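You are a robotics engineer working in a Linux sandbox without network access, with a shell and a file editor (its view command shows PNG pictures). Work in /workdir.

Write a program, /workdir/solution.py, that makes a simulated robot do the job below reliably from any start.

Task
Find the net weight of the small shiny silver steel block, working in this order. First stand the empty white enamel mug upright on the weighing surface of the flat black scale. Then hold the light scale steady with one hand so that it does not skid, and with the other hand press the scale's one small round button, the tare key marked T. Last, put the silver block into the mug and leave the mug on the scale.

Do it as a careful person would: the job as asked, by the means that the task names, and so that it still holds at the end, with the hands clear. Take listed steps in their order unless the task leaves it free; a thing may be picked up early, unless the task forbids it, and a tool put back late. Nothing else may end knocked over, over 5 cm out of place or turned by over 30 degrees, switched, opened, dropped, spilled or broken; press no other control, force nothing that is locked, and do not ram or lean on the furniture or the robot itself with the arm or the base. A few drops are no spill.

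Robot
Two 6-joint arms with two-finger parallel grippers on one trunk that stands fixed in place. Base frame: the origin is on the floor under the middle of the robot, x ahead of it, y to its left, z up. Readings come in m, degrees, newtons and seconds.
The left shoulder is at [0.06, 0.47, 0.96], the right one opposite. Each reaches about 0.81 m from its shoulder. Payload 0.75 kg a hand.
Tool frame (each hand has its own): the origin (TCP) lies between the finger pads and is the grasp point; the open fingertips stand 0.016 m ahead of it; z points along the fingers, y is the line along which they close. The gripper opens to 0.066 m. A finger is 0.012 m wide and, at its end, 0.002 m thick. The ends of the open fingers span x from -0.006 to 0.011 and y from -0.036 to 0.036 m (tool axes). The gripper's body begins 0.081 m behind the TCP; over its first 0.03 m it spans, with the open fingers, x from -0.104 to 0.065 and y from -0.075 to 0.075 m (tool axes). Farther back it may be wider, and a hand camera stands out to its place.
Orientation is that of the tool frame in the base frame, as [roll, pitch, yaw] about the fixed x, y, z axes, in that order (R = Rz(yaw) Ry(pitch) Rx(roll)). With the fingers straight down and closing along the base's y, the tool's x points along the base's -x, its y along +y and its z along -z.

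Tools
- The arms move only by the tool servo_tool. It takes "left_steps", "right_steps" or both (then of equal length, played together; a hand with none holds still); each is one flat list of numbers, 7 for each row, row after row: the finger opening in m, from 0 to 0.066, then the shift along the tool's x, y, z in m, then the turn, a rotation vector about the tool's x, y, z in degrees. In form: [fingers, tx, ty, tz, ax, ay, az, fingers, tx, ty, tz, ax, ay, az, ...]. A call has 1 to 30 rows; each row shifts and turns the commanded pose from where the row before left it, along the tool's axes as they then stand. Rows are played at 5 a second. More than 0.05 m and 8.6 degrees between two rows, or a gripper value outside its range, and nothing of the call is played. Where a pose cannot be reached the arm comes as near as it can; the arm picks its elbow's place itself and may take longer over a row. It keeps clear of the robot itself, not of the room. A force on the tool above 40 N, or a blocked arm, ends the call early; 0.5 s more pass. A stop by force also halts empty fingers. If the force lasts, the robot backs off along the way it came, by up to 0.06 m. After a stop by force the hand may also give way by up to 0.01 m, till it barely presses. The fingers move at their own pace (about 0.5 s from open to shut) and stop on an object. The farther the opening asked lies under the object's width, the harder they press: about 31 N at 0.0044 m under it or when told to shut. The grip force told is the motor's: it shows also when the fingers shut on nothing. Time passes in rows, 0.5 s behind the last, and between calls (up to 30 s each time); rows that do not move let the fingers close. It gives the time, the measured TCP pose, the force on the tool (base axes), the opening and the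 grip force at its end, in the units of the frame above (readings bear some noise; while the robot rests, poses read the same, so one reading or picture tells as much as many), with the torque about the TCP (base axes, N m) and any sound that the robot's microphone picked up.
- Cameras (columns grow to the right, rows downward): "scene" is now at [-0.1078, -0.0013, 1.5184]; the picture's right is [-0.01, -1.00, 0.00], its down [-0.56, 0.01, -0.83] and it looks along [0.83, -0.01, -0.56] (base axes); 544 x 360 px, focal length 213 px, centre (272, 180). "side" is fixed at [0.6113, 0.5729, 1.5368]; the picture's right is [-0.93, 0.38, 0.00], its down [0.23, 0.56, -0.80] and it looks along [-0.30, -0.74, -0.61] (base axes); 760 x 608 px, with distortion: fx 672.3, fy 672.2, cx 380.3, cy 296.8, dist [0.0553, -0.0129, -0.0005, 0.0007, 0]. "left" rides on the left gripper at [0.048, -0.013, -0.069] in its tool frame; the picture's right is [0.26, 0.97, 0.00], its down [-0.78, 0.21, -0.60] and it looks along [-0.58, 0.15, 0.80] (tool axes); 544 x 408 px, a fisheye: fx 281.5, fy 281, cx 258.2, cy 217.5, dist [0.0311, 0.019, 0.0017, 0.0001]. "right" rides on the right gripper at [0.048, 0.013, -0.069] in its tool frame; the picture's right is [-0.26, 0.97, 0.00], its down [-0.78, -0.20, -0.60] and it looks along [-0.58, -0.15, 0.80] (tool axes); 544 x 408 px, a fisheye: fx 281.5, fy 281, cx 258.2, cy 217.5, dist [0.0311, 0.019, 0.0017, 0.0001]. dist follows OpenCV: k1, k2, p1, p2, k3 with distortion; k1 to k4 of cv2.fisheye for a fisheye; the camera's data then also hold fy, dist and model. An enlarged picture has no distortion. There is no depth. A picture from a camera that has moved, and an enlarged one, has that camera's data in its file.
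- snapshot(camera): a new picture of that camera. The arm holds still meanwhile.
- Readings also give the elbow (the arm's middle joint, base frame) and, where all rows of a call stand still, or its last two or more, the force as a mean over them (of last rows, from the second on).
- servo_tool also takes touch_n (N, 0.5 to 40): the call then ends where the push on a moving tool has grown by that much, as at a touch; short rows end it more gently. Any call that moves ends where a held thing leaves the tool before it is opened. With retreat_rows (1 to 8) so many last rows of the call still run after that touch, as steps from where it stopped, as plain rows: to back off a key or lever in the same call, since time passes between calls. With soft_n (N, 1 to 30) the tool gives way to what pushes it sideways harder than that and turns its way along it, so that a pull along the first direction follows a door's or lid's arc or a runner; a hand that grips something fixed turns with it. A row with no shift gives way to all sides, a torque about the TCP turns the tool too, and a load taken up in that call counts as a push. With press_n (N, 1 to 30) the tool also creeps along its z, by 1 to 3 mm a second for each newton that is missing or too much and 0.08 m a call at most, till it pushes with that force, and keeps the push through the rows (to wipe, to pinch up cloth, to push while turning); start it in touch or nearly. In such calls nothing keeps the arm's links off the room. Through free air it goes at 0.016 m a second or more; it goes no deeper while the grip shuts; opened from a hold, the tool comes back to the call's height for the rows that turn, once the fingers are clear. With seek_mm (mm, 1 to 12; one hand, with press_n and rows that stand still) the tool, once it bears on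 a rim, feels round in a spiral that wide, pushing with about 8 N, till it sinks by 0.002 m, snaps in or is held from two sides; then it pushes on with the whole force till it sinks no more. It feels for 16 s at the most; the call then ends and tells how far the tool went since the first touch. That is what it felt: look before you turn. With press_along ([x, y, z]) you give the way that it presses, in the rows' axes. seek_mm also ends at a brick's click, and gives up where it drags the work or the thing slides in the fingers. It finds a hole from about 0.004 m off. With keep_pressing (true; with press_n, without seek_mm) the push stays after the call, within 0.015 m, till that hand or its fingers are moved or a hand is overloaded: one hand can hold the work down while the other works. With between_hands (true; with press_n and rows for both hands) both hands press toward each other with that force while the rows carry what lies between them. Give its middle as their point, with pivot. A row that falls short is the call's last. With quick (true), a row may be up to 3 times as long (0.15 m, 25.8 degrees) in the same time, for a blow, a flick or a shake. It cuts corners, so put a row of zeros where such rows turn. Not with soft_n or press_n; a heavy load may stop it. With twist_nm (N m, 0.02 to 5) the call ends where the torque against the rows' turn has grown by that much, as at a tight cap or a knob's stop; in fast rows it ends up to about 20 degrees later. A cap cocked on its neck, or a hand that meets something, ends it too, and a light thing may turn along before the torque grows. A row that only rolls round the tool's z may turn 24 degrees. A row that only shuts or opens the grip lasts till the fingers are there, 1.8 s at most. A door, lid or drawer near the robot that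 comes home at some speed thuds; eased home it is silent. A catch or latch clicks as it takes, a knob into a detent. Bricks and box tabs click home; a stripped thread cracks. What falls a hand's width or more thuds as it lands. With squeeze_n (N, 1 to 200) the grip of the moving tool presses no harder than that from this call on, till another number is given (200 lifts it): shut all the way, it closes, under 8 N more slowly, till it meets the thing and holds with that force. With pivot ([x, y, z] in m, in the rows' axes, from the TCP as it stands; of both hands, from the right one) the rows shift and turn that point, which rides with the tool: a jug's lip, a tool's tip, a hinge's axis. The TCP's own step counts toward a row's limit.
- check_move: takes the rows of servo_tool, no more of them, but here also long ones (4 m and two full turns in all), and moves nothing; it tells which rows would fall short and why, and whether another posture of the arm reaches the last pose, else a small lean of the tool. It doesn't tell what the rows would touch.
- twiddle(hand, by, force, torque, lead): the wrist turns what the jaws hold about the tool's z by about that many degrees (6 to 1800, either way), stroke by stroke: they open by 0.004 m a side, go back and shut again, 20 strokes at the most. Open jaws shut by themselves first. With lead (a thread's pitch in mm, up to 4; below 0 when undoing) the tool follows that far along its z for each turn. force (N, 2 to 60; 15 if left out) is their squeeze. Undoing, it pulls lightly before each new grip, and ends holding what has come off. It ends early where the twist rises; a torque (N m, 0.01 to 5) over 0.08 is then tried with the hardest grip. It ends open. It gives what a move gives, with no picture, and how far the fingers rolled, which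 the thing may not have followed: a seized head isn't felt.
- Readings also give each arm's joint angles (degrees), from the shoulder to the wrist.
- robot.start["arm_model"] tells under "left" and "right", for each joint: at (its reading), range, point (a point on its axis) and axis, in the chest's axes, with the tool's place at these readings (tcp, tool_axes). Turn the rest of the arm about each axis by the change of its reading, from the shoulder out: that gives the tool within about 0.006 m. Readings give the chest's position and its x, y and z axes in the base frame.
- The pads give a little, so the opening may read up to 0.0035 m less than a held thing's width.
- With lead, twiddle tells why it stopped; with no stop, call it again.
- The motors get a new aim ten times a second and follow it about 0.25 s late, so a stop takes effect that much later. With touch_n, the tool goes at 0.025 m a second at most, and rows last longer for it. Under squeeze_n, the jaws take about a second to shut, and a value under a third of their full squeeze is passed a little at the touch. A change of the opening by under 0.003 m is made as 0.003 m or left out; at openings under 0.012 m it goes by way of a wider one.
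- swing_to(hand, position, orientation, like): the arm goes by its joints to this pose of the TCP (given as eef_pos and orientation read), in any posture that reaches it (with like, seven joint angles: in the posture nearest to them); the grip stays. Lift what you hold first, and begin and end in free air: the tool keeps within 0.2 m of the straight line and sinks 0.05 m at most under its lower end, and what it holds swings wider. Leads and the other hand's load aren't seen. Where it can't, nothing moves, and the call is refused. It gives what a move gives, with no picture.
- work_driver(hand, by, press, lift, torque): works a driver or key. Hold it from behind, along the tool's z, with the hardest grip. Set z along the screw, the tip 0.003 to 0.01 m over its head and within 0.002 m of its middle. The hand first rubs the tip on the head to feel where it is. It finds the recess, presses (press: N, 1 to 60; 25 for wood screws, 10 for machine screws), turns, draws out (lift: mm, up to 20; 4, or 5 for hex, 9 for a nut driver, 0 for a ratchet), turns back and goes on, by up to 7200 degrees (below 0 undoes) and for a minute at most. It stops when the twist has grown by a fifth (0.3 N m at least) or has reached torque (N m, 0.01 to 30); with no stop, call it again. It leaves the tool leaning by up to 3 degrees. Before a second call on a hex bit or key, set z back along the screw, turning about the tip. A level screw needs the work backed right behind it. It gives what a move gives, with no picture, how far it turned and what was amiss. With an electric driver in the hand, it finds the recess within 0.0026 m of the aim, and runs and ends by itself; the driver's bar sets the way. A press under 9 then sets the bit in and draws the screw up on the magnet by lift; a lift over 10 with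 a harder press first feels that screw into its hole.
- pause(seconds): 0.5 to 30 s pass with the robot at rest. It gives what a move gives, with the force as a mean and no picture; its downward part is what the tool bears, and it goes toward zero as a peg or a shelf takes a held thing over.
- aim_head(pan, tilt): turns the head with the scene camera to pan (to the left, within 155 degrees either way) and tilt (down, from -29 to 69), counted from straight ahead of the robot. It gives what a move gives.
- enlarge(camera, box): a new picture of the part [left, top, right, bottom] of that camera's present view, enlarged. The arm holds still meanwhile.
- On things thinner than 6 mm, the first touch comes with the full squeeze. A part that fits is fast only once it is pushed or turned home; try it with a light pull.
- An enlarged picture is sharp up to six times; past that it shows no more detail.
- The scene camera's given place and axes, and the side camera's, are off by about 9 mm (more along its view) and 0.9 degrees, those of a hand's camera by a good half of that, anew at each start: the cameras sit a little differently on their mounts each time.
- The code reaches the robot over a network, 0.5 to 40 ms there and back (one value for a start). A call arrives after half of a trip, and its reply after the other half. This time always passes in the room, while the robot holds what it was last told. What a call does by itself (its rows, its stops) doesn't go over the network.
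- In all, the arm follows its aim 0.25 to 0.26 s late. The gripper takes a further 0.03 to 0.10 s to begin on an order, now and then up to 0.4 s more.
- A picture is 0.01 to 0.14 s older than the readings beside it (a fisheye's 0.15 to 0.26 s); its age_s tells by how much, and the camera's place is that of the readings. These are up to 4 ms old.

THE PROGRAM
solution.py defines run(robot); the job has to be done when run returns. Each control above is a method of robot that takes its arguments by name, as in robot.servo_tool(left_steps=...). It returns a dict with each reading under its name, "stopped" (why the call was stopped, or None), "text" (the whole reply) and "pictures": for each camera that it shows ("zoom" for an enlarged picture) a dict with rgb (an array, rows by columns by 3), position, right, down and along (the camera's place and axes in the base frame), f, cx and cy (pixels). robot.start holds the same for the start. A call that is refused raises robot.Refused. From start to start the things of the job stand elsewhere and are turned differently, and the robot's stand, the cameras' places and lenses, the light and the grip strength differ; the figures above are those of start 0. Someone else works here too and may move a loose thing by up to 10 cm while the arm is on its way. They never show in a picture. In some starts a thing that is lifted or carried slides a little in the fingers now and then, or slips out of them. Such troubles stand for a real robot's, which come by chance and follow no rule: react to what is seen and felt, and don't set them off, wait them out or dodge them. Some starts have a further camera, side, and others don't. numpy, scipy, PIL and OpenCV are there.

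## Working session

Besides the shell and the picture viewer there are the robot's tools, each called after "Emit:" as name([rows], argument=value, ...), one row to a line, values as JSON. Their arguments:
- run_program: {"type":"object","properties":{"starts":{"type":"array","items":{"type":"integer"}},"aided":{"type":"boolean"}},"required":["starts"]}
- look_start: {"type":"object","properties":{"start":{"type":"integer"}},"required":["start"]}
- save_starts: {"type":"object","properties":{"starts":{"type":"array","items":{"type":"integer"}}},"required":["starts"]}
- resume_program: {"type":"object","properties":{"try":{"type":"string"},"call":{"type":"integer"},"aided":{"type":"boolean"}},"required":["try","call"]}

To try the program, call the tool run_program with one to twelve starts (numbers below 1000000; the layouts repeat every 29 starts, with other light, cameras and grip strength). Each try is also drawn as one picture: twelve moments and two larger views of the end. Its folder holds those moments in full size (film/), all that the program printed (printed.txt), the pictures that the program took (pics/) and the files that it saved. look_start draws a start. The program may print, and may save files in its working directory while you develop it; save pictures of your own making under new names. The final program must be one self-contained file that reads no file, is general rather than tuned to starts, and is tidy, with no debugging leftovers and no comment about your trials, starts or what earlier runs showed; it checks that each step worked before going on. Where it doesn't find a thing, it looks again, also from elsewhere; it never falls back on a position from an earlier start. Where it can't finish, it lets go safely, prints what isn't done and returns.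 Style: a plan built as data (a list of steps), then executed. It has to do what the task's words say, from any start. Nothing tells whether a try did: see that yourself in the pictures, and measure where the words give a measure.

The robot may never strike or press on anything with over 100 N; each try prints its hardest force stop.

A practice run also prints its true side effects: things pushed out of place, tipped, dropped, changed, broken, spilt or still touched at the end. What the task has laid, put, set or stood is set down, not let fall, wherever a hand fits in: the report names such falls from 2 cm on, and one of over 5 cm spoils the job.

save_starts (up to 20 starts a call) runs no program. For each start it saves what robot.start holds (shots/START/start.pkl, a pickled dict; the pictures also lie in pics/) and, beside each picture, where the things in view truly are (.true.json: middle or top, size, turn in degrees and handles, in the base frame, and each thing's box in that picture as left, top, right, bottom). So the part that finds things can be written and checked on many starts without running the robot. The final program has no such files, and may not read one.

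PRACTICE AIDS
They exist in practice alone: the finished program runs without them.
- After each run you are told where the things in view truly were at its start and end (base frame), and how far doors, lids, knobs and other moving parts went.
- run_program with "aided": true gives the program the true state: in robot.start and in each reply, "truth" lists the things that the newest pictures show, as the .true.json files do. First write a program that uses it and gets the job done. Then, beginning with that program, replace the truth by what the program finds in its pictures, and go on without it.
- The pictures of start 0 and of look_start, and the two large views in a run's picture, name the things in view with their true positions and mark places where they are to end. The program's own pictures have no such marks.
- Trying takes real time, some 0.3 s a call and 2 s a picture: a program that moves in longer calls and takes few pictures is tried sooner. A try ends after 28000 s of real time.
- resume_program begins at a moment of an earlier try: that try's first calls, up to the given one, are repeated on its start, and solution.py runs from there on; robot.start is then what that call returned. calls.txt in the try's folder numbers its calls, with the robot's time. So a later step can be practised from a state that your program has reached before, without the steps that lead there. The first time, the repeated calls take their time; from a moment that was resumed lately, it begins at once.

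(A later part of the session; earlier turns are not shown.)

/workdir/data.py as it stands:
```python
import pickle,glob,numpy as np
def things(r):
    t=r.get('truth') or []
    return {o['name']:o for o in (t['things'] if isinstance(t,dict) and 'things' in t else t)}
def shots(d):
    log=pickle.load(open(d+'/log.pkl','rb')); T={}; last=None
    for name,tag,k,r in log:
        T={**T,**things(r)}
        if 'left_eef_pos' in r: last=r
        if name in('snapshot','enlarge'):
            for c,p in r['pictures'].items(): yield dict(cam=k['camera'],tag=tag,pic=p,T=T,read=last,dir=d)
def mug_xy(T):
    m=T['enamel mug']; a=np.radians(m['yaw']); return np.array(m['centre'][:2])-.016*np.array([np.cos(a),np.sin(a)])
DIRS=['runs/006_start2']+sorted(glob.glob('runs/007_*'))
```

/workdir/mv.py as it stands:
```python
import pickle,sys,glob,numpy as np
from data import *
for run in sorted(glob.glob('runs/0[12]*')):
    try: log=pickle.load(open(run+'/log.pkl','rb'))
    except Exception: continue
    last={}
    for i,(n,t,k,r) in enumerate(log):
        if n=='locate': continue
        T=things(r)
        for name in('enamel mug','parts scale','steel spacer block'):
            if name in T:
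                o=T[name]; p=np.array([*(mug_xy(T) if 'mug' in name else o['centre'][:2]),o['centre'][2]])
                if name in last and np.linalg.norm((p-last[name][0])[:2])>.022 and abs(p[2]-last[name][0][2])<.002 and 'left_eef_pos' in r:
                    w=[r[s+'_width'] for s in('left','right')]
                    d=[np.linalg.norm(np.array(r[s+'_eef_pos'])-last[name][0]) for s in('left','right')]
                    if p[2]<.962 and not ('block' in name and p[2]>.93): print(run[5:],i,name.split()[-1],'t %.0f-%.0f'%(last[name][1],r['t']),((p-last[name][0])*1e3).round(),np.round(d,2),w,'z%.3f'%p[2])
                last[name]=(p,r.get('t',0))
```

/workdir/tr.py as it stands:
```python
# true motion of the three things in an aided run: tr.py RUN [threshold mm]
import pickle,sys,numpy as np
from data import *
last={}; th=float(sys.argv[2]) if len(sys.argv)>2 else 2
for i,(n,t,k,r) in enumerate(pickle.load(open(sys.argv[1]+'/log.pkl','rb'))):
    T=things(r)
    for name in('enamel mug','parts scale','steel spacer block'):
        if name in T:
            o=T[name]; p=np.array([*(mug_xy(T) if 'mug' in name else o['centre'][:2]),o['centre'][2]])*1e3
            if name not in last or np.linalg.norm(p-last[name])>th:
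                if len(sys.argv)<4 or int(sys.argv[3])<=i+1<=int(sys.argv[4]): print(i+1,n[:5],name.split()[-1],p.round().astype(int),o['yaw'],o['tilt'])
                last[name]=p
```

```bash
cd /workdir && ./nv runs/028_start191 260 345 | grep -v locate | cut -c1-220; python3 tr.py runs/028_start191 0.5 | grep scale; cat runs/028_start191/printed.txt | tail; ls runs/028_start191
```

```text
260 260.4 nudge l miss [-0.3 -0.7 -6.8] sag [ 2.1 -1.4 -24.4] rot [ 0.5 0.5 -0. ] F [22.3, -14.5, 8.4] w 0.066
260 260.4 travel l[t20 r3 s0.560] [ 498. 135.4 1055. ] sag [ 2.1 -1.4 -24.4] rot [ 0.5 0.5 -0. ]
263 261.4 lean l seen [-0.6 -0.1 0.6] sd [0.3 0.3 0.1] offs [ 0.2 -0.3 -1. -0.8 -3.7]
263 261.4 MEASURE l scale ok scale [ 3.1 0.2 -0.3] -0.7 mug [ 2.2 -1.3 0.1] 5.0 block [ 2.6 -0.9 0.8] -1.1
263 261.4 plan Tare 6.5 right True
264 263.7 nudge l miss [-1.5 0.7 0.7] sag [-1.5 0.1 -8.2] rot [-0.1 -0. 0.1] F [-20.5, 15.1, -14.3] w 0.066
269 273.1 nudge r miss [ 0.5 1.5 -7.7] sag [ 4.4 1.5 -27.2] rot [-0.5 0.4 -0.1] F [15.0, 16.9, 4.5] w 0.0657
269 273.1 travel r[t31 r-4 s0.533] [ 428.6 -24.5 1037.4] sag [ 4.4 1.5 -27.2] rot [-0.5 0.4 -0.1]
272 274.2 MEASURE r scale ok scale [ 0.5 2.6 -3.6] -0.1 mug [-0.4 1.2 -3.2] 5.0 block [-0. 1.5 -2.4] -1.1
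273 274.2 READ place mug hand 1.00 88 off 1
276 274.2 READ place mug head 1.00 88 off 1
278 275.7 nudge r miss [-2.5 -0.5 5.1] sag [-2.7 -0.3 0.2] rot [0.2 0.2 0.1] F [3.4, 4.7, 7.3] w 0.0657
281 276.7 MEASURE r scale ok scale [ 0.3 2.3 -3.2] -0.3 mug [-0.7 0.9 -2.8] 5.0 block [-0.3 1.2 -2. ] -1.1
283 276.7 READ place mug head 1.00 88 off 1
285 278.8 nudge r miss [ 0.6 -2.6 -2.9] sag [-1.7 -2. -3. ] rot [-0.4 0.3 -0. ] F [2.9, 3.1, 6.1] w 0.0657
286 279.9 nudge r miss [ 0.1 -0.7 -3.5] sag [-2.3 -4.4 -9.4] rot [-0.7 0.2 0.1] F [-13.1, -17.2, -1.2] w 0.0657
287 280.9 nudge r miss [1.4 1.6 2.7] sag [-0. -1.6 -4.2] rot [ 0.4 -0.4 -0.1] F [2.9, 1.8, 6.2] w 0.0657
288 281.8 nudge r miss [-2.2 -0.1 -2.5] sag [-0.5 0.1 -5.1] rot [-0.1 0.3 0.4] F [3.6, 4.2, 4.3] w 0.0657
289 282.7 nudge r miss [-1.5 -0.1 -0.4] sag [ -4.4 -2.7 -10.1] rot [0. 0.3 0.3] F [-14.8, -17.1, -3.1] w 0.0657
290 283.7 nudge r miss [ 0.6 -0.2 0. ] sag [ -3.9 -3. -10.1] rot [ 0. -0.2 -0.1] F [-9.3, -10.9, 1.7] w 0.0657
293 289.1 nudge l miss [ 1.6 -0.8 3.6] sag [ 1.5 1.8 -3. ] rot [-0.3 -0.5 -0.1] F [4.6, -1.9, 6.9] w 0.066
293 289.1 travel l[t31 r-97 s0.561] [ 583.1 176.4 1050.1] sag [ 1.5 1.8 -3. ] rot [-0.3 -0.5 -0.1]
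296 290.2 lean l seen [ 0.9 -1.5 -0. ] sd [0.5 1. 0.2] offs [ 0.2 -0.4 -0.8 -0.7 -3.6]
296 290.2 MEASURE l scale ok scale [ 1.5 0.3 -0.2] -0.4 mug [ 0.6 -1.2 0.1] 5.0 block [ 1. -0.8 0.9] -1.1
297 290.2 READ place mug hand 1.00 24 off 1
300 290.2 READ place mug head 1.00 55 off 0
302 292.1 nudge l miss [-2.7 1. -1.6] sag [-1.1 3.3 -4.1] rot [0.2 0.1 0. ] F [4.3, -0.9, 7.1] w 0.066
305 293.1 lean l seen [0.5 0.6 0.2] sd [0.4 0.5 0.2] offs [ 0.2 -0.3 -0.8 -0.7 -3.7]
305 293.1 MEASURE l scale ok scale [ 0.5 -0.1 -0.3] -0.4 mug [-0.5 -1.5 0. ] 5.0 block [-0.1 -1.2 0.8] -1.1
306 293.1 READ place mug hand None
309 293.1 READ place mug head 1.00 55 off 0
311 295.0 grip l (0,) w 0.0 25.0 sag [-1.5 2.4 -6.7]
312 296.1 nudge l miss [-1.2 1.3 -3.3] sag [ -3.6 3.8 -10.4] rot [ 0.3 0.4 -0. ] F [-19.4, 10.6, -2.8] w 0.0
313 297.2 nudge l miss [ 1.2 -0.7 0.2] sag [ -2.6 3.2 -10.2] rot [0. 0. 0.1] F [-17.1, 10.0, -1.1] w 0.0
314 298.1 nudge l miss [ 0.5 -0. -3.9] sag [ -0.9 2.8 -11.7] rot [-0.1 -0.3 0.3] F [9.5, -3.8, 5.1] w 0.0
315 301.0 grip r (0, 2) w 0.0504 1.5 sag [ -2.6 -1.6 -18.4]
316 302.1 READ hold True w 0.0504 bear -18.5 scale [537. 86. 918.]
317 303.2 nudge l miss [-1.5 -0.1 -2.2] sag [-1.2 1.9 -9.5] rot [ 0.1 0. -0.3] F [7.5, -4.3, 5.3] w 0.0
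318 304.3 nudge l miss [-0.4 0. 1.1] sag [-0.6 1.3 -4.8] rot [ 0. 0.1 -0. ] F [3.6, -1.8, 6.4] w 0.0
319 306.0 !! servo_tool None : click
319 306.0 nudge l miss [ 0.3 -0.1 0.9] sag [-0.4 1.2 -3.9] rot [-0.2 -0.1 0.1] F [7.2, -3.9, 7.2] w 0.0
319 306.0 READ press l True miss [-1.3 -0. -1.9] bear -3.9 F [7.2, -3.9, 7.2] scale [539. 88. 918.]
320 307.6 nudge l miss [-1.1 -0.6 -4.6] sag [ -2.3 1.1 -32.1] rot [ 0.1 0.2 -0.1] F [-5.5, 2.1, -7.8] w 0.0
321 308.6 READ hold True w 0.036 bear -19.6 scale [540. 90. 918.]
322 310.4 grip r (0.066,) w 0.066 0.0 sag [ -3. -2.5 -19.5]
323 312.1 nudge l miss [-1.5 1. -2.4] sag [ -2.2 -0.3 -33.9] rot [0.1 0.4 0.1] F [-0.5, 0.6, -7.8] w 0.0
327 318.4 nudge r miss [-0.7 -0.3 -4.7] sag [ -2.6 -0.9 -30.4] rot [-0.2 0.3 0.1] F [1.2, 3.2, -7.4] w 0.066
334 323.8 SURVEY scale [16. -3.9 0. ] -0.5 mug [18.3 -5.8 0.2] 5.0 block [14.8 -5.5 1.1] -2.2 end 17.8
337 329.6 nudge l miss [-0.6 0. -1.8] sag [-0.1 4.2 -5.2] rot [ 0.2 0.2 -0.5] F [1.1, 1.3, 3.2] w 0.066
337 329.6 travel l[t50 r83 s0.564] [623. 276.8 999.7] sag [-0.1 4.2 -5.2] rot [ 0.2 0.2 -0.5]
340 330.6 lean l seen [-0.5 0.9 -0.5] sd [0.2 0.1 0.2] offs [ 0.2 -0.2 -0.8 -0.8 -3.8]
340 330.6 MEASURE l scale ok scale [ 1.7 -6.4 -8.1] -0.8 mug [ 4.1 -8.3 -7.9] 5.0 block [ 0.5 -8. -7. ] -2.2
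342 335.1 nudge l miss [ 0.6 -1.7 4.3] sag [ 1.7 0.8 -1.5] rot [ 0.2 -0.4 -0.2] F [1.6, -0.9, 6.0] w 0.066
342 335.1 travel l[t50 r-55 s0.405] [478.4 171.4 999.7] sag [ 1.7 0.8 -1.5] rot [ 0.2 -0.4 -0.2]
345 336.1 lean l seen [0.5 0.3 0.3] sd [0.2 0.3 0.2] offs [ 0.2 -0.2 -0.8 -0.8 -3.7]
345 336.1 MEASURE l scale ok scale [-0.5 -1.9 0.6] -1.1 mug [ 1.8 -3.8 0.8] 5.0 block [-1.7 -3.5 1.7] -2.2
345 336.1 READ weigh 0 scale [541. 90. 918.]
1 swing scale [533  82 909] 99.0 0
215 servo scale [534  82 909] 100.0 0
217 servo scale [534  83 909] 99.0 0
221 servo scale [536  85 909] 99.0 0
315 servo scale [537  86 909] 99.0 0
317 servo scale [538  87 909] 99.0 0
319 servo scale [539  88 909] 99.0 0
320 servo scale [540  90 909] 99.0 0
322 servo scale [541  90 909] 99.0 0
Trying to stand the mug on the scale: the mug can't be brought to its place
Trying to hold the scale and press its tare key: the display shows -23 g
Done; the display shows a net weight of 140 g.
calls.txt
film
film.png
log.pkl
notes.txt
pics
printed.txt
solution.py
```

```bash
cd /workdir && for d in runs/02[3-8]_start*; do s=${d##*start}; if [ -f $d/notes.txt ]; then echo -n "$d L$((s%29)) : "; grep -E "plan Tare|READ hold|READ weigh" $d/notes.txt | sed -E 's/^ *[0-9]+ +[0-9.]+ //; s/READ //; s/plan Tare/T/; s/scale \[/[/' | tr -s ' ' | tr '\n' ';' | cut -c1-260; echo; fi; done | grep "True;" | grep -E "T [0-9.]+ (left|right) True"
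```

```text
runs/023_start66 L8 :  T 5.8 right True; hold True w 0.0397 bear -18.4 [512. 128. 918.]; hold True w 0.0362 bear -18.9 [512. 129. 918.];weigh 0 [513. 129. 918.];weigh 140 [513. 129. 918.];
runs/023_start74 L16 :  T 5.7 right True; hold True w 0.0399 bear -19.7 [550. 106. 918.]; hold True w 0.0361 bear -20.3 [551. 107. 918.];weigh 0 [551. 107. 918.];weigh 140 [551. 107. 918.];
runs/023_start75 L17 :  T 6.4 right True; T 6.4 right True; hold True w 0.0319 bear -17.5 [537. 86. 918.]; hold True w 0.0316 bear -17.6 [537. 86. 918.];weigh 0 [537. 86. 918.];weigh 140 [537. 86. 918.];
runs/023_start77 L19 :  T 6.0 right True; hold True w 0.0448 bear -20.2 [526. 190. 918.]; hold True w 0.0448 bear -20.2 [526. 190. 918.];weigh None [526. 190. 918.]; T 6.0 right True; T 6.1 right True; hold True w 0.0326 bear -21.8 [532. 197. 918.]; hold True w 0.0285 bear -21.7 [53
runs/024_start125 L9 :  T 7.8 right True; hold True w 0.0508 bear -19.1 [593. 109. 918.]; hold True w 0.0502 bear -19.2 [593. 109. 918.];weigh 0 [593. 109. 918.];weigh 140 [593. 109. 918.];
runs/024_start135 L19 :  T 6.0 right True; hold True w 0.0445 bear -22.7 [526. 188. 918.]; hold True w 0.0445 bear -22.7 [526. 189. 918.];weigh 0 [526. 189. 918.];weigh 140 [526. 189. 918.];
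runs/024_start141 L25 :  T 6.4 right True; T 6.4 right True; T 6.4 right True; T 6.4 right True; hold True w 0.0423 bear -23.6 [606. 149. 918.]; hold True w 0.0388 bear -23.6 [607. 150. 918.];weigh 0 [607. 150. 918.];weigh 0 [607. 150. 918.];weigh 140 [607. 150. 918.];
runs/025_start164 L19 :  T 6.0 right True; hold True w 0.0398 bear -20.9 [527. 191. 918.]; hold True w 0.0396 bear -21.0 [527. 191. 918.];weigh 0 [527. 191. 918.];weigh 140 [527. 191. 918.];
runs/025_start170 L25 :  T 6.3 right True; hold True w 0.0403 bear -23.1 [609. 147. 918.]; hold True w 0.0362 bear -22.9 [610. 148. 918.];weigh 0 [610. 148. 918.];weigh 140 [610. 148. 918.];
runs/026_start175 L1 :  T 7.6 left True; hold True w 0.0489 bear -10.6 [520. 180. 918.]; hold True w 0.0489 bear -10.6 [520. 180. 918.];weigh 0 [520. 180. 918.];weigh 140 [520. 180. 918.];
runs/026_start176 L2 :  T 7.4 left True; hold True w 0.0461 bear -12.7 [537. 56. 918.]; hold True w 0.0461 bear -12.7 [537. 56. 918.];weigh 0 [537. 56. 918.];weigh 0 [537. 56. 918.];weigh 140 [537. 56. 918.];
runs/026_start177 L3 :  T 5.7 right True; hold True w 0.0473 bear -16.0 [507. 83. 918.]; hold True w 0.0437 bear -16.4 [507. 84. 918.];weigh 0 [507. 84. 918.];weigh 140 [507. 84. 918.];
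runs/027_start178 L4 :  T 5.4 right True; hold True w 0.0517 bear -17.0 [470. 130. 918.]; hold True w 0.0458 bear -18.3 [471. 131. 918.];weigh 0 [471. 131. 918.];weigh 140 [471. 131. 918.];
runs/027_start182 L8 :  T 5.8 right True; hold True w 0.0489 bear -18.8 [512. 127. 918.]; hold True w 0.047 bear -18.9 [513. 127. 918.];weigh 0 [513. 127. 918.];weigh 140 [513. 127. 918.];
runs/027_start183 L9 :  T 7.9 right True; hold True w 0.0457 bear -22.1 [593. 109. 918.]; hold True w 0.0457 bear -22.2 [593. 110. 918.];weigh 0 [593. 110. 918.];weigh 140 [593. 110. 918.];
runs/028_start190 L16 :  T 5.8 right True; hold True w 0.0536 bear -18.4 [548. 105. 918.]; hold True w 0.0441 bear -19.1 [550. 107. 918.];weigh 0 [550. 108. 918.];weigh 140 [550. 108. 918.];
runs/028_start191 L17 :  T 6.5 right True; hold True w 0.0516 bear -18.1 [534. 82. 918.]; hold True w 0.0426 bear -18.5 [536. 85. 918.];weigh -23 [536. 85. 918.]; T 6.5 right True; hold True w 0.0504 bear -18.5 [537. 86. 918.]; hold True w 0.036 bear -19.6 [540. 90. 918.];weigh 0 [54
runs/028_start192 L18 :  T 5.7 right True; hold True w 0.0443 bear -17.9 [548. 43. 918.]; hold True w 0.0443 bear -17.9 [548. 43. 918.];weigh 0 [548. 43. 918.];weigh 140 [548. 43. 918.];
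runs/028_start193 L19 :  T 6.0 right True; T 6.0 right True; hold True w 0.0382 bear -22.8 [528. 191. 918.]; hold True w 0.0346 bear -23.1 [529. 192. 918.];weigh 0 [529. 192. 918.];weigh 140 [529. 192. 918.];
```

```bash
cd /workdir && cat t4.py; cat dev.py
```

```text
import sys
exec(''.join(open('src/'+f).read() for f in('p1_vision.py','p2_arm.py','p3_bench.py')))
from truth import *; from data import mug_xy; import time
np.set_printoptions(precision=1,suppress=True,linewidth=170)
class R: start=start(0)
L,Rt=Arm(R,'left'),Arm(R,'right')
def desc(a,P):
    if P is None: return '-'
    j=a.posture(P); z=P.R[:,2]
    return '%s[t%d r%d s%.3f]'%(a.side[0],angle_between(z,-UP)/DEG,j.angles[5]/DEG,j.stretch)
def bench_of(s):
    T=truth(s); b=Bench()
    b.poses['scale']=level([*T['parts scale']['centre'][:2],.918],T['parts scale']['yaw']*DEG)
    b.poses['mug']=level([*mug_xy(T),.98],T['enamel mug']['yaw']*DEG)
    b.poses['block']=level([*T['steel spacer block']['centre'][:2],.915],T['steel spacer block']['yaw']*DEG); b.kinds['block']=BLOCKS_ON_BENCH[0]
    b.to_bare_edge=(GRID[:,:,:1,0]-.33).clip(0,1)
    return b
if __name__=='__main__':
  for s in map(int,sys.argv[1:]) if sys.argv[1:] else range(29):
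    t0=time.time(); b=bench_of(s); out=[s]
    lack,_=way_into_reach(b,Rt)
    if lack>0:
        p=plan_push(b,L,Rt); S=b.poses['scale']; out+=['lack %d push %.1f'%(lack*1e3,p.cost)]
        if p.cost<np.inf:
            out+=[desc(L,S*p.start),p.way*1e3]; b.poses['scale']=S.shifted(S.R@unit(p.way)*np.clip(np.linalg.norm(p.way)-.016,0,.04))
    m=min((plan_mug_to_pan(b,a) for a in(L,Rt)),key=lambda m:m.cost)
    if m.cost>4:
        out+=['direct %.1f'%m.cost]; m=plan_hand_over(b,Rt,'mug',L); out+=['relay %.1f'%m.cost]
        b.poses['mug']=b.poses['scale']*m.goal*m.grip.inverse(); m=plan_mug_to_pan(b,L)
    out+=['mug %.1f'%m.cost,desc(m.arm,b.poses['mug']*m.grip)]
    b.poses['mug']=b.poses['scale']*m.goal*m.grip.inverse()
    t=min((plan_tare(b,*p) for p in((L,Rt),(Rt,L))),key=lambda m:m.cost); S=b.poses['scale']
    out+=['tare %.1f'%t.cost]+([('PINCH' if t.pinched else 'top'),desc(t.holder,S*t.hold),desc(t.presser,S*t.press)] if t.cost<np.inf else [])
    m=min((plan_block_to_mug(b,a) for a in(L,Rt)),key=lambda m:m.cost)
    out+=['block %.1f'%m.cost]+([desc(m.arm,b.poses['block']*m.grip),desc(m.arm,b.poses['mug']*m.goal),'fall %d'%(((b.poses['mug']*m.goal*m.grip.inverse())([0,0,-.0075])[2]-.929)*1000)] if m.cost<np.inf else [])
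    print(*out,'%.1fs'%(time.time()-t0))


# ======================================================================================= DEV ONLY
import pickle as _pk, time as _time, traceback as _tb
np.set_printoptions(precision=1, suppress=True, linewidth=200)
_T = {}; _LOG = []; _now = [0]
def _say(*a): open('notes.txt', 'a').write('%3d %5.1f ' % (len(_LOG), _now[0]) + ' '.join(str(v) for v in a) + '\n')
def _things(r):
    t = r.get('truth') or []
    return {o['name']: o for o in (t['things'] if isinstance(t, dict) and 'things' in t else t)}
def _true(name):
    o = _T.get({'scale': 'parts scale', 'mug': 'enamel mug', 'block': 'steel spacer block'}[name])
    if not o: return None
    p = np.array(o['centre']) + UP * o['size'][2] / 2
    if name == 'mug': p = p - .016 * ray(o['yaw'] * DEG)
    return level(p, o['yaw'] * DEG)
class _Proxy:
    def __init__(s, r): s._r = r; s.start = r.start; s.Refused = r.Refused; _T.update(_things(r.start))
    def __getattr__(s, n):
        f = getattr(s._r, n)
        def g(**k):
            try: r = f(**k)
            except s._r.Refused as e: _say('REFUSED', n, e); raise
            _T.update(_things(r)); _now[0] = r.get('t', _now[0])
            keep = dict(r)
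            if n not in ('snapshot', 'enlarge'): keep.pop('pictures', None)
            _LOG.append((n, '', k, keep))
            if r.get('stopped') or 'heard' in r.get('text', ''): _say('   !!', n, r.get('stopped'), r['text'].partition('heard')[2][:60].replace('\n', ' '))
            return r
        return g
def _wrap(cls, name, after):
    f = getattr(cls, name)
    def g(*a, **k):
        out = f(*a, **k); after(out, *a, **k); return out
    setattr(cls, name, g)
def _desc(a, P):
    j = a.posture(P); return '%s[t%d r%d s%.3f]' % (a.side[0], angle_between(P.R[:, 2], -UP) / DEG, j.angles[5] / DEG, j.stretch)
def _errs(job):
    out = []
    for n, P in job.bench.poses.items():
        t = _true(n)
        if t is not None:
            m = 180 if n == 'block' else 360
            out += [n, (P.p - t.p) * 1e3, '%.1f' % (((P.yaw - t.yaw) / DEG + m / 2) % m - m / 2)]
        else: out += [n, P.p * 1e3]
    return out
_wrap(Arm, 'nudge', lambda o, a, goal, *x, **k: _say('     nudge', a.side[0], 'miss', (a.pose(TIP) - goal(TIP)) * 1e3, 'sag', (a.reading.p - a.aim.p) * 1e3, 'rot', turn_of(a.pose.R @ goal.R.T) / DEG, 'F', _LOG[-1][3][a.side + '_wrist_force'], 'w', a.width))
_wrap(Arm, 'travel', lambda o, a, goal, *x, **k: _say('   travel', _desc(a, goal), goal.p * 1e3, 'sag', (a.reading.p - a.aim.p) * 1e3, 'rot', turn_of(a.pose.R @ goal.R.T) / DEG))
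_wrap(Arm, 'grip', lambda o, a, *x, **k: _say('   grip', a.side[0], x, 'w', a.width, _LOG[-1][3][a.side + '_gripper_force'], 'sag', (a.reading.p - a.aim.p) * 1e3))
_wrap(Arm, 'learn_lean', lambda o, a, seen, yaw: _say('     lean', a.side[0], 'seen', turn_of(turn(UP * yaw) @ seen.pose.R.T) / DEG, 'sd', np.sqrt(np.diag(seen.covariance)[3:]) / DEG, 'offs', a.offsets / DEG))
_wrap(Job, 'survey', lambda o, j: _say('SURVEY', *_errs(j), 'end %.1f' % j.bench.end_evidence))
_wrap(Job, 'measure', lambda o, j, a, n, *x, **k: _say('  MEASURE', a.side[0], n, 'ok' if o else 'FAILED', *_errs(j)))
_wrap(Arm, 'press', lambda o, a, goal, *x, **k: _say('   READ press', a.side[0], o, 'miss', (a.pose(TIP) - goal(TIP)) * 1e3, 'bear %.1f' % (a.bearing_on * 1e3), 'F', _LOG[-1][3][a.side + '_wrist_force'], 'scale', _T and _true('scale').p * 1e3))
_wrap(Job, 'weigh', lambda o, j: _say('READ weigh', o, 'scale', _T and _true('scale').p * 1e3))
_wrap(Job, 'check_hold', lambda o, j, p: _say('   READ hold', p.pinched, 'w', p.holder.width, 'bear %.1f' % (p.holder.bearing_on * 1e3), 'scale', _T and _true('scale').p * 1e3))
_best_fit = best_fit
def best_fit(view, kind, poses, spread):
    kn = 'scale' if kind is SCALE else 'mug' if kind is MUG else 'block'
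    poses = list(poses); f = _best_fit(view, kind, poses, spread)
    _LOG.append(('locate', kn, dict(camera=(view.camera.p, view.camera.R), poses=[(P.p, P.R) for P in poses], spread=spread, size=kind.size, clear=np.packbits(view.maps['clear'] > 0)), dict(points=None if not f else view.project(f.pose(np.vstack([e.points for e in kind.edges]))))))
    _say('     locate', kn, f and '%.2f %d/%d sd %.1f' % (f.share, f.count, len(kind.edges[0].points), 1e3 * np.trace(f.covariance[:2, :2]) ** .5)); return f
_cp = Job.check_place
def _check_place(j, view, name, known):
    f = locate(view, j.bench.kinds[name], known, (0.11, 0.11))
    _say('   READ place', name, 'hand' if view.lens.get('model') == 'fisheye' else 'head', f and ('%.2f %d off %.0f' % (f.share, f.count, 1e3 * apart(f.pose.p, known))))
    return _cp(j, view, name, known)
Job.check_place = _check_place
_feasible = feasible
def feasible(plan, trouble):
    _say('  plan', type(plan).__name__, '%.1f' % plan.cost, *(['goal t%d' % (angle_between(plan.goal.R[:, 2], -UP) / DEG), 'grip t%d' % (angle_between(plan.grip.R[:, 2], -UP) / DEG)] if isinstance(plan, Move) and plan.cost < np.inf else [plan.holder.side, plan.pinched] if isinstance(plan, Tare) else []))
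    return _feasible(plan, trouble)
_init = Setback.__init__
def _sb(s, *a): _init(s, *a); _say('SETBACK', *a)
Setback.__init__ = _sb
_run = run
def run(robot):
    try: _run(_Proxy(robot))
    except Exception: _say(_tb.format_exc()); raise
    finally: _say('END'); _pk.dump(_LOG, open('log.pkl', 'wb'))
```

```bash
cd /workdir && ls; ls runs | head -80 | tr '\n' ' '; cat pv.py; ls runs/028_start191/pics | head -80 | tr '\n' ' '
```

```text
b131.py
bc.py
bh.py
bs.py
cal.py
counter
data.py
dev.py
disp.pkl
ds.py
e1.py
e10.py
e2.py
e3.py
e4.py
e5.py
e6.py
e7.py
e8.py
e9.py
ed.py
el.py
exp2.py
explib.py
fs2.py
fstat.py
hb.py
hb2.py
hb3.py
hb4.py
hb5.py
hm.py
hv.py
kin.py
lag.py
lagstat.py
layouts.png
lib.py
mc.py
mk
mont.py
ms.py
ms2.py
ms3.py
ms4.py
ms5.py
ms6.py
ms7.py
ms8.py
mv.py
nv
o1.py
o2.py
o3.py
o4.py
o5.py
oh.py
old
pics
pv.py
rb.py
rd.py
rf.py
rh.py
runs
shots
sm
solution.py
src
start0
t1.py
t10.py
t11.py
t12.py
t13.py
t2.py
t3.py
t4.py
t5.py
t6.py
t7.py
t8.py
t9.py
tr.py
truth.py
v0.py
v1.py
v2.py
v3.py
v4.py
v5.py
v6.py
v7.py
vcore.py
zm.py
003_start0 004_start0 005_start1 006_start2 007_start100 007_start101 007_start102 007_start103 007_start104 007_start105 007_start106 007_start107 007_start108 007_start109 007_start110 007_start111 008_start36 008_start7 009_start22 010_start14 011_start22 011_start51 011_start80 012_start1 013_start0 013_start4 014_start0 014_start4 015_start19 015_start4 016_start19 017_start19 018_start14 019_start20 019_start23 019_start5 019_start9 020_start0 021_start20 021_start23 021_start30 021_start34 021_start39 021_start47 022_start39 022_start57 022_start58 022_start60 022_start61 022_start62 022_start64 022_start65 023_start66 023_start69 023_start70 023_start71 023_start72 023_start73 023_start74 023_start75 023_start77 023_start79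 024_start125 024_start129 024_start131 024_start135 024_start136 024_start138 024_start139 024_start140 024_start141 024_start142 024_start143 025_start150 025_start151 025_start152 025_start155 025_start157 025_start159 025_start160 # montage of the program's pictures with fits: pv.py RUN cols scale [call numbers]
import sys,pickle,numpy as np,cv2; from mont import mont
log=pickle.load(open(sys.argv[1]+'/log.pkl','rb')); want=[int(a) for a in sys.argv[4:]]
want=[max(i+1 for i,e in enumerate(log[:w]) if e[0] in('snapshot','enlarge')) for w in want]
ims=[];lab=[];cur=None
for i,(n,t,k,r) in enumerate(log):
    if n in('snapshot','enlarge'):
        cur=None
        if (not want and k['camera']!='scene') or i+1 in want:
            cur=((list(r['pictures'].values())[0]['rgb']/255)**.75*255).astype('uint8').copy(); ims.append(cur); lab.append('%d %s'%(i+1,k['camera']))
    elif n=='locate' and cur is not None:
        if r['points'] is not None:
            for u in r['points']:
                if np.abs(u).max()<2000: cv2.circle(cur,(int(u[0]),int(u[1])),1,{'scale':(0,255,0),'mug':(255,0,255),'block':(255,0,0)}[t],-1)
        m=np.unpackbits(k['clear'])[:cur.shape[0]*cur.shape[1]].reshape(cur.shape[:2])
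        cv2.drawContours(cur,cv2.findContours(1-m,cv2.RETR_LIST,cv2.CHAIN_APPROX_SIMPLE)[0],-1,(0,255,255),1)
mont(ims,'/tmp/b.png',int(sys.argv[2]),float(sys.argv[3]),lab)
000_left.json 000_left.png 000_right.json 000_right.png 000_scene.json 000_scene.png 000_side.json 000_side.png 005_scene.json 005_scene.png 006_zoom.json 006_zoom.png 011_right.json 011_right.png 016_right.json 016_right.png 021_right.json 021_right.png 033_zoom.json 033_zoom.png 051_left.json 051_left.png 056_left.json 056_left.png 058_zoom.json 058_zoom.png 063_right.json 063_right.png 068_right.json 068_right.png 073_right.json 073_right.png 085_zoom.json 085_zoom.png 105_left.json 105_left.png 110_left.json 110_left.png 114_left.json 114_left.png 129_zoom.json 129_zoom.png 139_zoom.json 139_zoom.png 144_right.json 144_right.png 153_left.json 153_left.png 163_right.json 163_right.png 164_zoom.json 164_zoom.png 167_right.json 167_right.png 168_zoom.json 168_zoom.png 179_left.json 179_left.png 180_zoom.json 180_zoom.png 183_left.json 183_left.png 184_zoom.json 184_zoom.png 209_zoom.json 209_zoom.png 210_zoom.json 210_zoom.png 215_left.json 215_left.png 220_zoom.json 220_zoom.png 225_right.json 225_right.png 234_left.json 234_left.png 243_right.json 243_right.png 244_zoom.json 244_zoom.png 
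```

View /workdir/runs/028_start191/film.png

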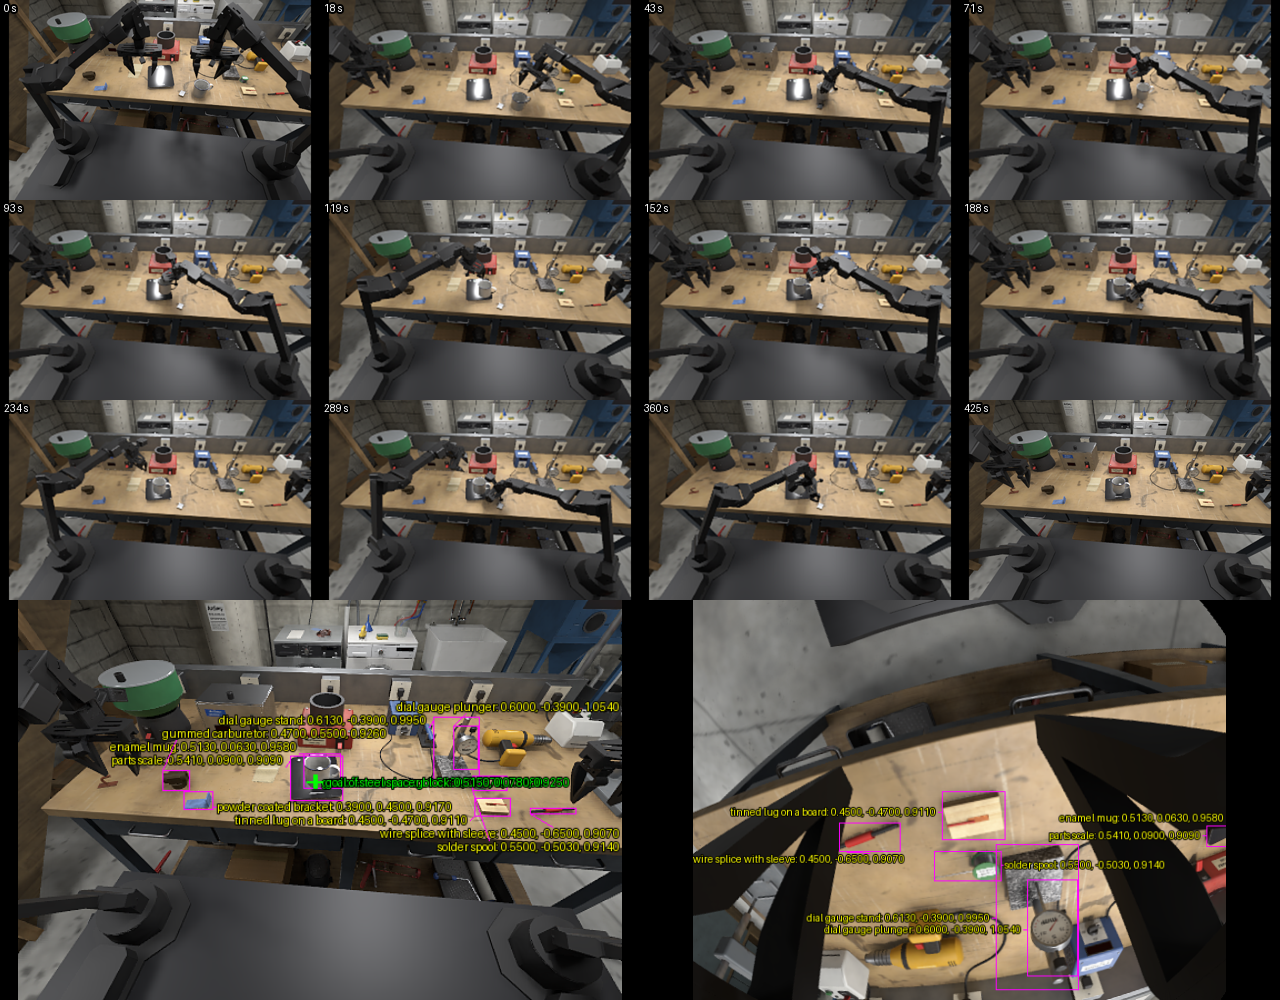

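```bash
cd /workdir && python3 pv.py runs/028_start191 3 0.8 157 175 184 198 207 241
```

```text
(no output)
```

View /tmp/b.png

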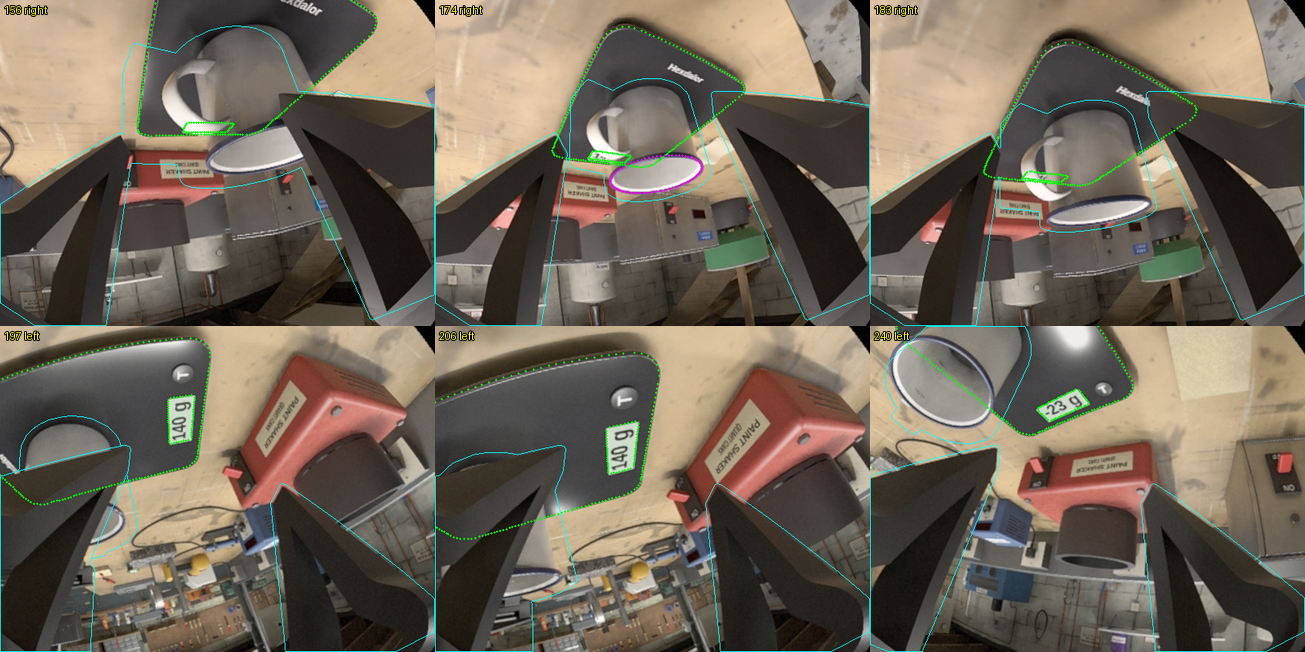

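```bash
cd /workdir && for s in 186 187 193 194 189; do echo == $s; python3 mv.py runs/028_start$s 2>&1 | tail -4; done; ./nv runs/028_start189 165 215 | grep -v -E "nudge|lean" | cut -c1-200
```

```text
== 186
028_start193 60 mug t 63-64 [12. 27.  0.] [0.1  0.76] [0.066, 0.066] z0.958
028_start194 21 mug t 21-22 [  7. -50.   0.] [0.09 0.51] [0.0659, 0.0659] z0.940
028_start195 171 block t 188-189 [ 14. -62.   1.] [0.04 0.66] [0.0578, 0.0657] z0.908
028_start195 172 block t 189-190 [  6. -25.  -1.] [0.07 0.6 ] [0.0578, 0.0657] z0.907
== 187
028_start193 60 mug t 63-64 [12. 27.  0.] [0.1  0.76] [0.066, 0.066] z0.958
028_start194 21 mug t 21-22 [  7. -50.   0.] [0.09 0.51] [0.0659, 0.0659] z0.940
028_start195 171 block t 188-189 [ 14. -62.   1.] [0.04 0.66] [0.0578, 0.0657] z0.908
028_start195 172 block t 189-190 [  6. -25.  -1.] [0.07 0.6 ] [0.0578, 0.0657] z0.907
== 193
028_start193 60 mug t 63-64 [12. 27.  0.] [0.1  0.76] [0.066, 0.066] z0.958
028_start194 21 mug t 21-22 [  7. -50.   0.] [0.09 0.51] [0.0659, 0.0659] z0.940
028_start195 171 block t 188-189 [ 14. -62.   1.] [0.04 0.66] [0.0578, 0.0657] z0.908
028_start195 172 block t 189-190 [  6. -25.  -1.] [0.07 0.6 ] [0.0578, 0.0657] z0.907
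== 194
028_start193 60 mug t 63-64 [12. 27.  0.] [0.1  0.76] [0.066, 0.066] z0.958
028_start194 21 mug t 21-22 [  7. -50.   0.] [0.09 0.51] [0.0659, 0.0659] z0.940
028_start195 171 block t 188-189 [ 14. -62.   1.] [0.04 0.66] [0.0578, 0.0657] z0.908
028_start195 172 block t 189-190 [  6. -25.  -1.] [0.07 0.6 ] [0.0578, 0.0657] z0.907
== 189
028_start193 60 mug t 63-64 [12. 27.  0.] [0.1  0.76] [0.066, 0.066] z0.958
028_start194 21 mug t 21-22 [  7. -50.   0.] [0.09 0.51] [0.0659, 0.0659] z0.940
028_start195 171 block t 188-189 [ 14. -62.   1.] [0.04 0.66] [0.0578, 0.0657] z0.908
028_start195 172 block t 189-190 [  6. -25.  -1.] [0.07 0.6 ] [0.0578, 0.0657] z0.907
165 177.2 locate mug 1.00 88/88 sd 2.6
166 177.2 locate block 1.00 44/44 sd 2.1
166 177.2 SURVEY scale [ -4. -20.4 0. ] -0.6 mug [ -4. -18.7 -0.6] -9.0 block [ -7.1 -18.8 1.1] 1.4 end 9.3
167 177.2 READ weigh 0 scale [516. 184. 918.]
169 177.2 locate scale 0.85 153/180 sd 2.0
170 177.2 locate mug 0.99 87/88 sd 2.7
171 177.2 locate block 1.00 44/44 sd 2.1
171 177.2 SURVEY scale [ -4.3 -20.5 0. ] -0.5 mug [ -4.4 -18.8 -0.5] -9.0 block [ -7.5 -18.8 1.1] 1.2 end 10.4
173 184.7 travel l[t20 r-125 s0.544] [ 490.7 201.9 1056. ] sag [ 4.2 0.7 -21.3] rot [ 0.5 0.8 -0.1]
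176 185.8 locate scale 1.00 152/180 sd 0.3
176 185.8 MEASURE l scale ok scale [-0.3 3.1 -0.2] 0.5 mug [-0.4 4.8 -0.7] -9.0 block [-3.5 4.8 0.9] 1.2
178 189.3 travel l[t20 r-141 s0.565] [ 450.3 51.9 1003.6] sag [ 1.3 2.2 -6.2] rot [ 0.5 0. -0.3]
181 190.3 locate scale 0.95 120/180 sd 0.4
182 190.3 locate block 1.00 44/44 sd 0.2
182 190.3 MEASURE l block ok scale [1.2 3.5 2.8] 0.4 mug [1.1 5.2 2.3] -9.0 block [ 1.7 4.1 -0.5] 0.5
182 190.3 plan Move inf
182 190.3 SETBACK the block can't be brought to its place
188 197.6 locate scale 0.85 153/180 sd 2.0
189 197.6 locate mug 0.99 87/88 sd 2.7
190 197.6 locate block 1.00 44/44 sd 2.1
190 197.6 SURVEY scale [ -4.2 -20.5 0. ] -0.6 mug [ -4.2 -18.8 -0.5] -9.0 block [ -7.4 -18.8 1.1] 1.4 end 12.9
192 204.1 travel r[t39 r-13 s0.539] [ 421.7 -17.8 1099.1] sag [ 0.1 -2.5 -12.6] rot [-0.1 0.1 0.1]
195 205.2 locate scale 1.00 190/180 sd 0.7
195 205.2 MEASURE r scale ok scale [ 1.8 -1.1 2.6] 0.3 mug [1.8 0.6 2.1] -9.0 block [-1.4 0.6 3.7] 1.4
197 208.6 travel r[t29 r12 s0.542] [ 451. -21.1 1002.9] sag [ 0.3 -1.5 -2.3] rot [-0.5 0.3 -0. ]
200 209.6 locate scale 1.00 176/180 sd 0.6
201 209.6 locate block 1.00 44/44 sd 0.8
201 209.6 MEASURE r block ok scale [ 0.7 -4.7 3. ] 0.3 mug [ 0.7 -3. 2.4] -9.0 block [-0.3 -3.6 1.4] -0.0
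201 209.6 plan Move 2.2 goal t37 grip t37
203 213.0 travel r[t38 r-1 s0.512] [458.1 -9.1 964.2] sag [ -1.2 1.3 -23.7] rot [-0.2 0. 0.2]
206 214.1 locate scale 1.00 127/180 sd 0.8
207 214.1 locate block None
207 214.1 MEASURE r block FAILED scale [ 2.4 -6.1 2.3] 0.3 mug [ 2.4 -4.4 1.8] -9.0 block [-49.6 -11. 0.7] -0.0
207 214.1 SETBACK the block is not where it was
213 220.8 locate scale 0.85 153/180 sd 2.0
214 220.8 locate mug 0.98 86/88 sd 2.6
215 220.8 locate block 1.00 44/44 sd 2.3
215 220.8 SURVEY scale [ -4.2 -20.4 0. ] -0.5 mug [ -4.1 -18.7 -0.5] -9.0 block [ -6.9 -19.3 1.1] 0.7 end 16.2
```

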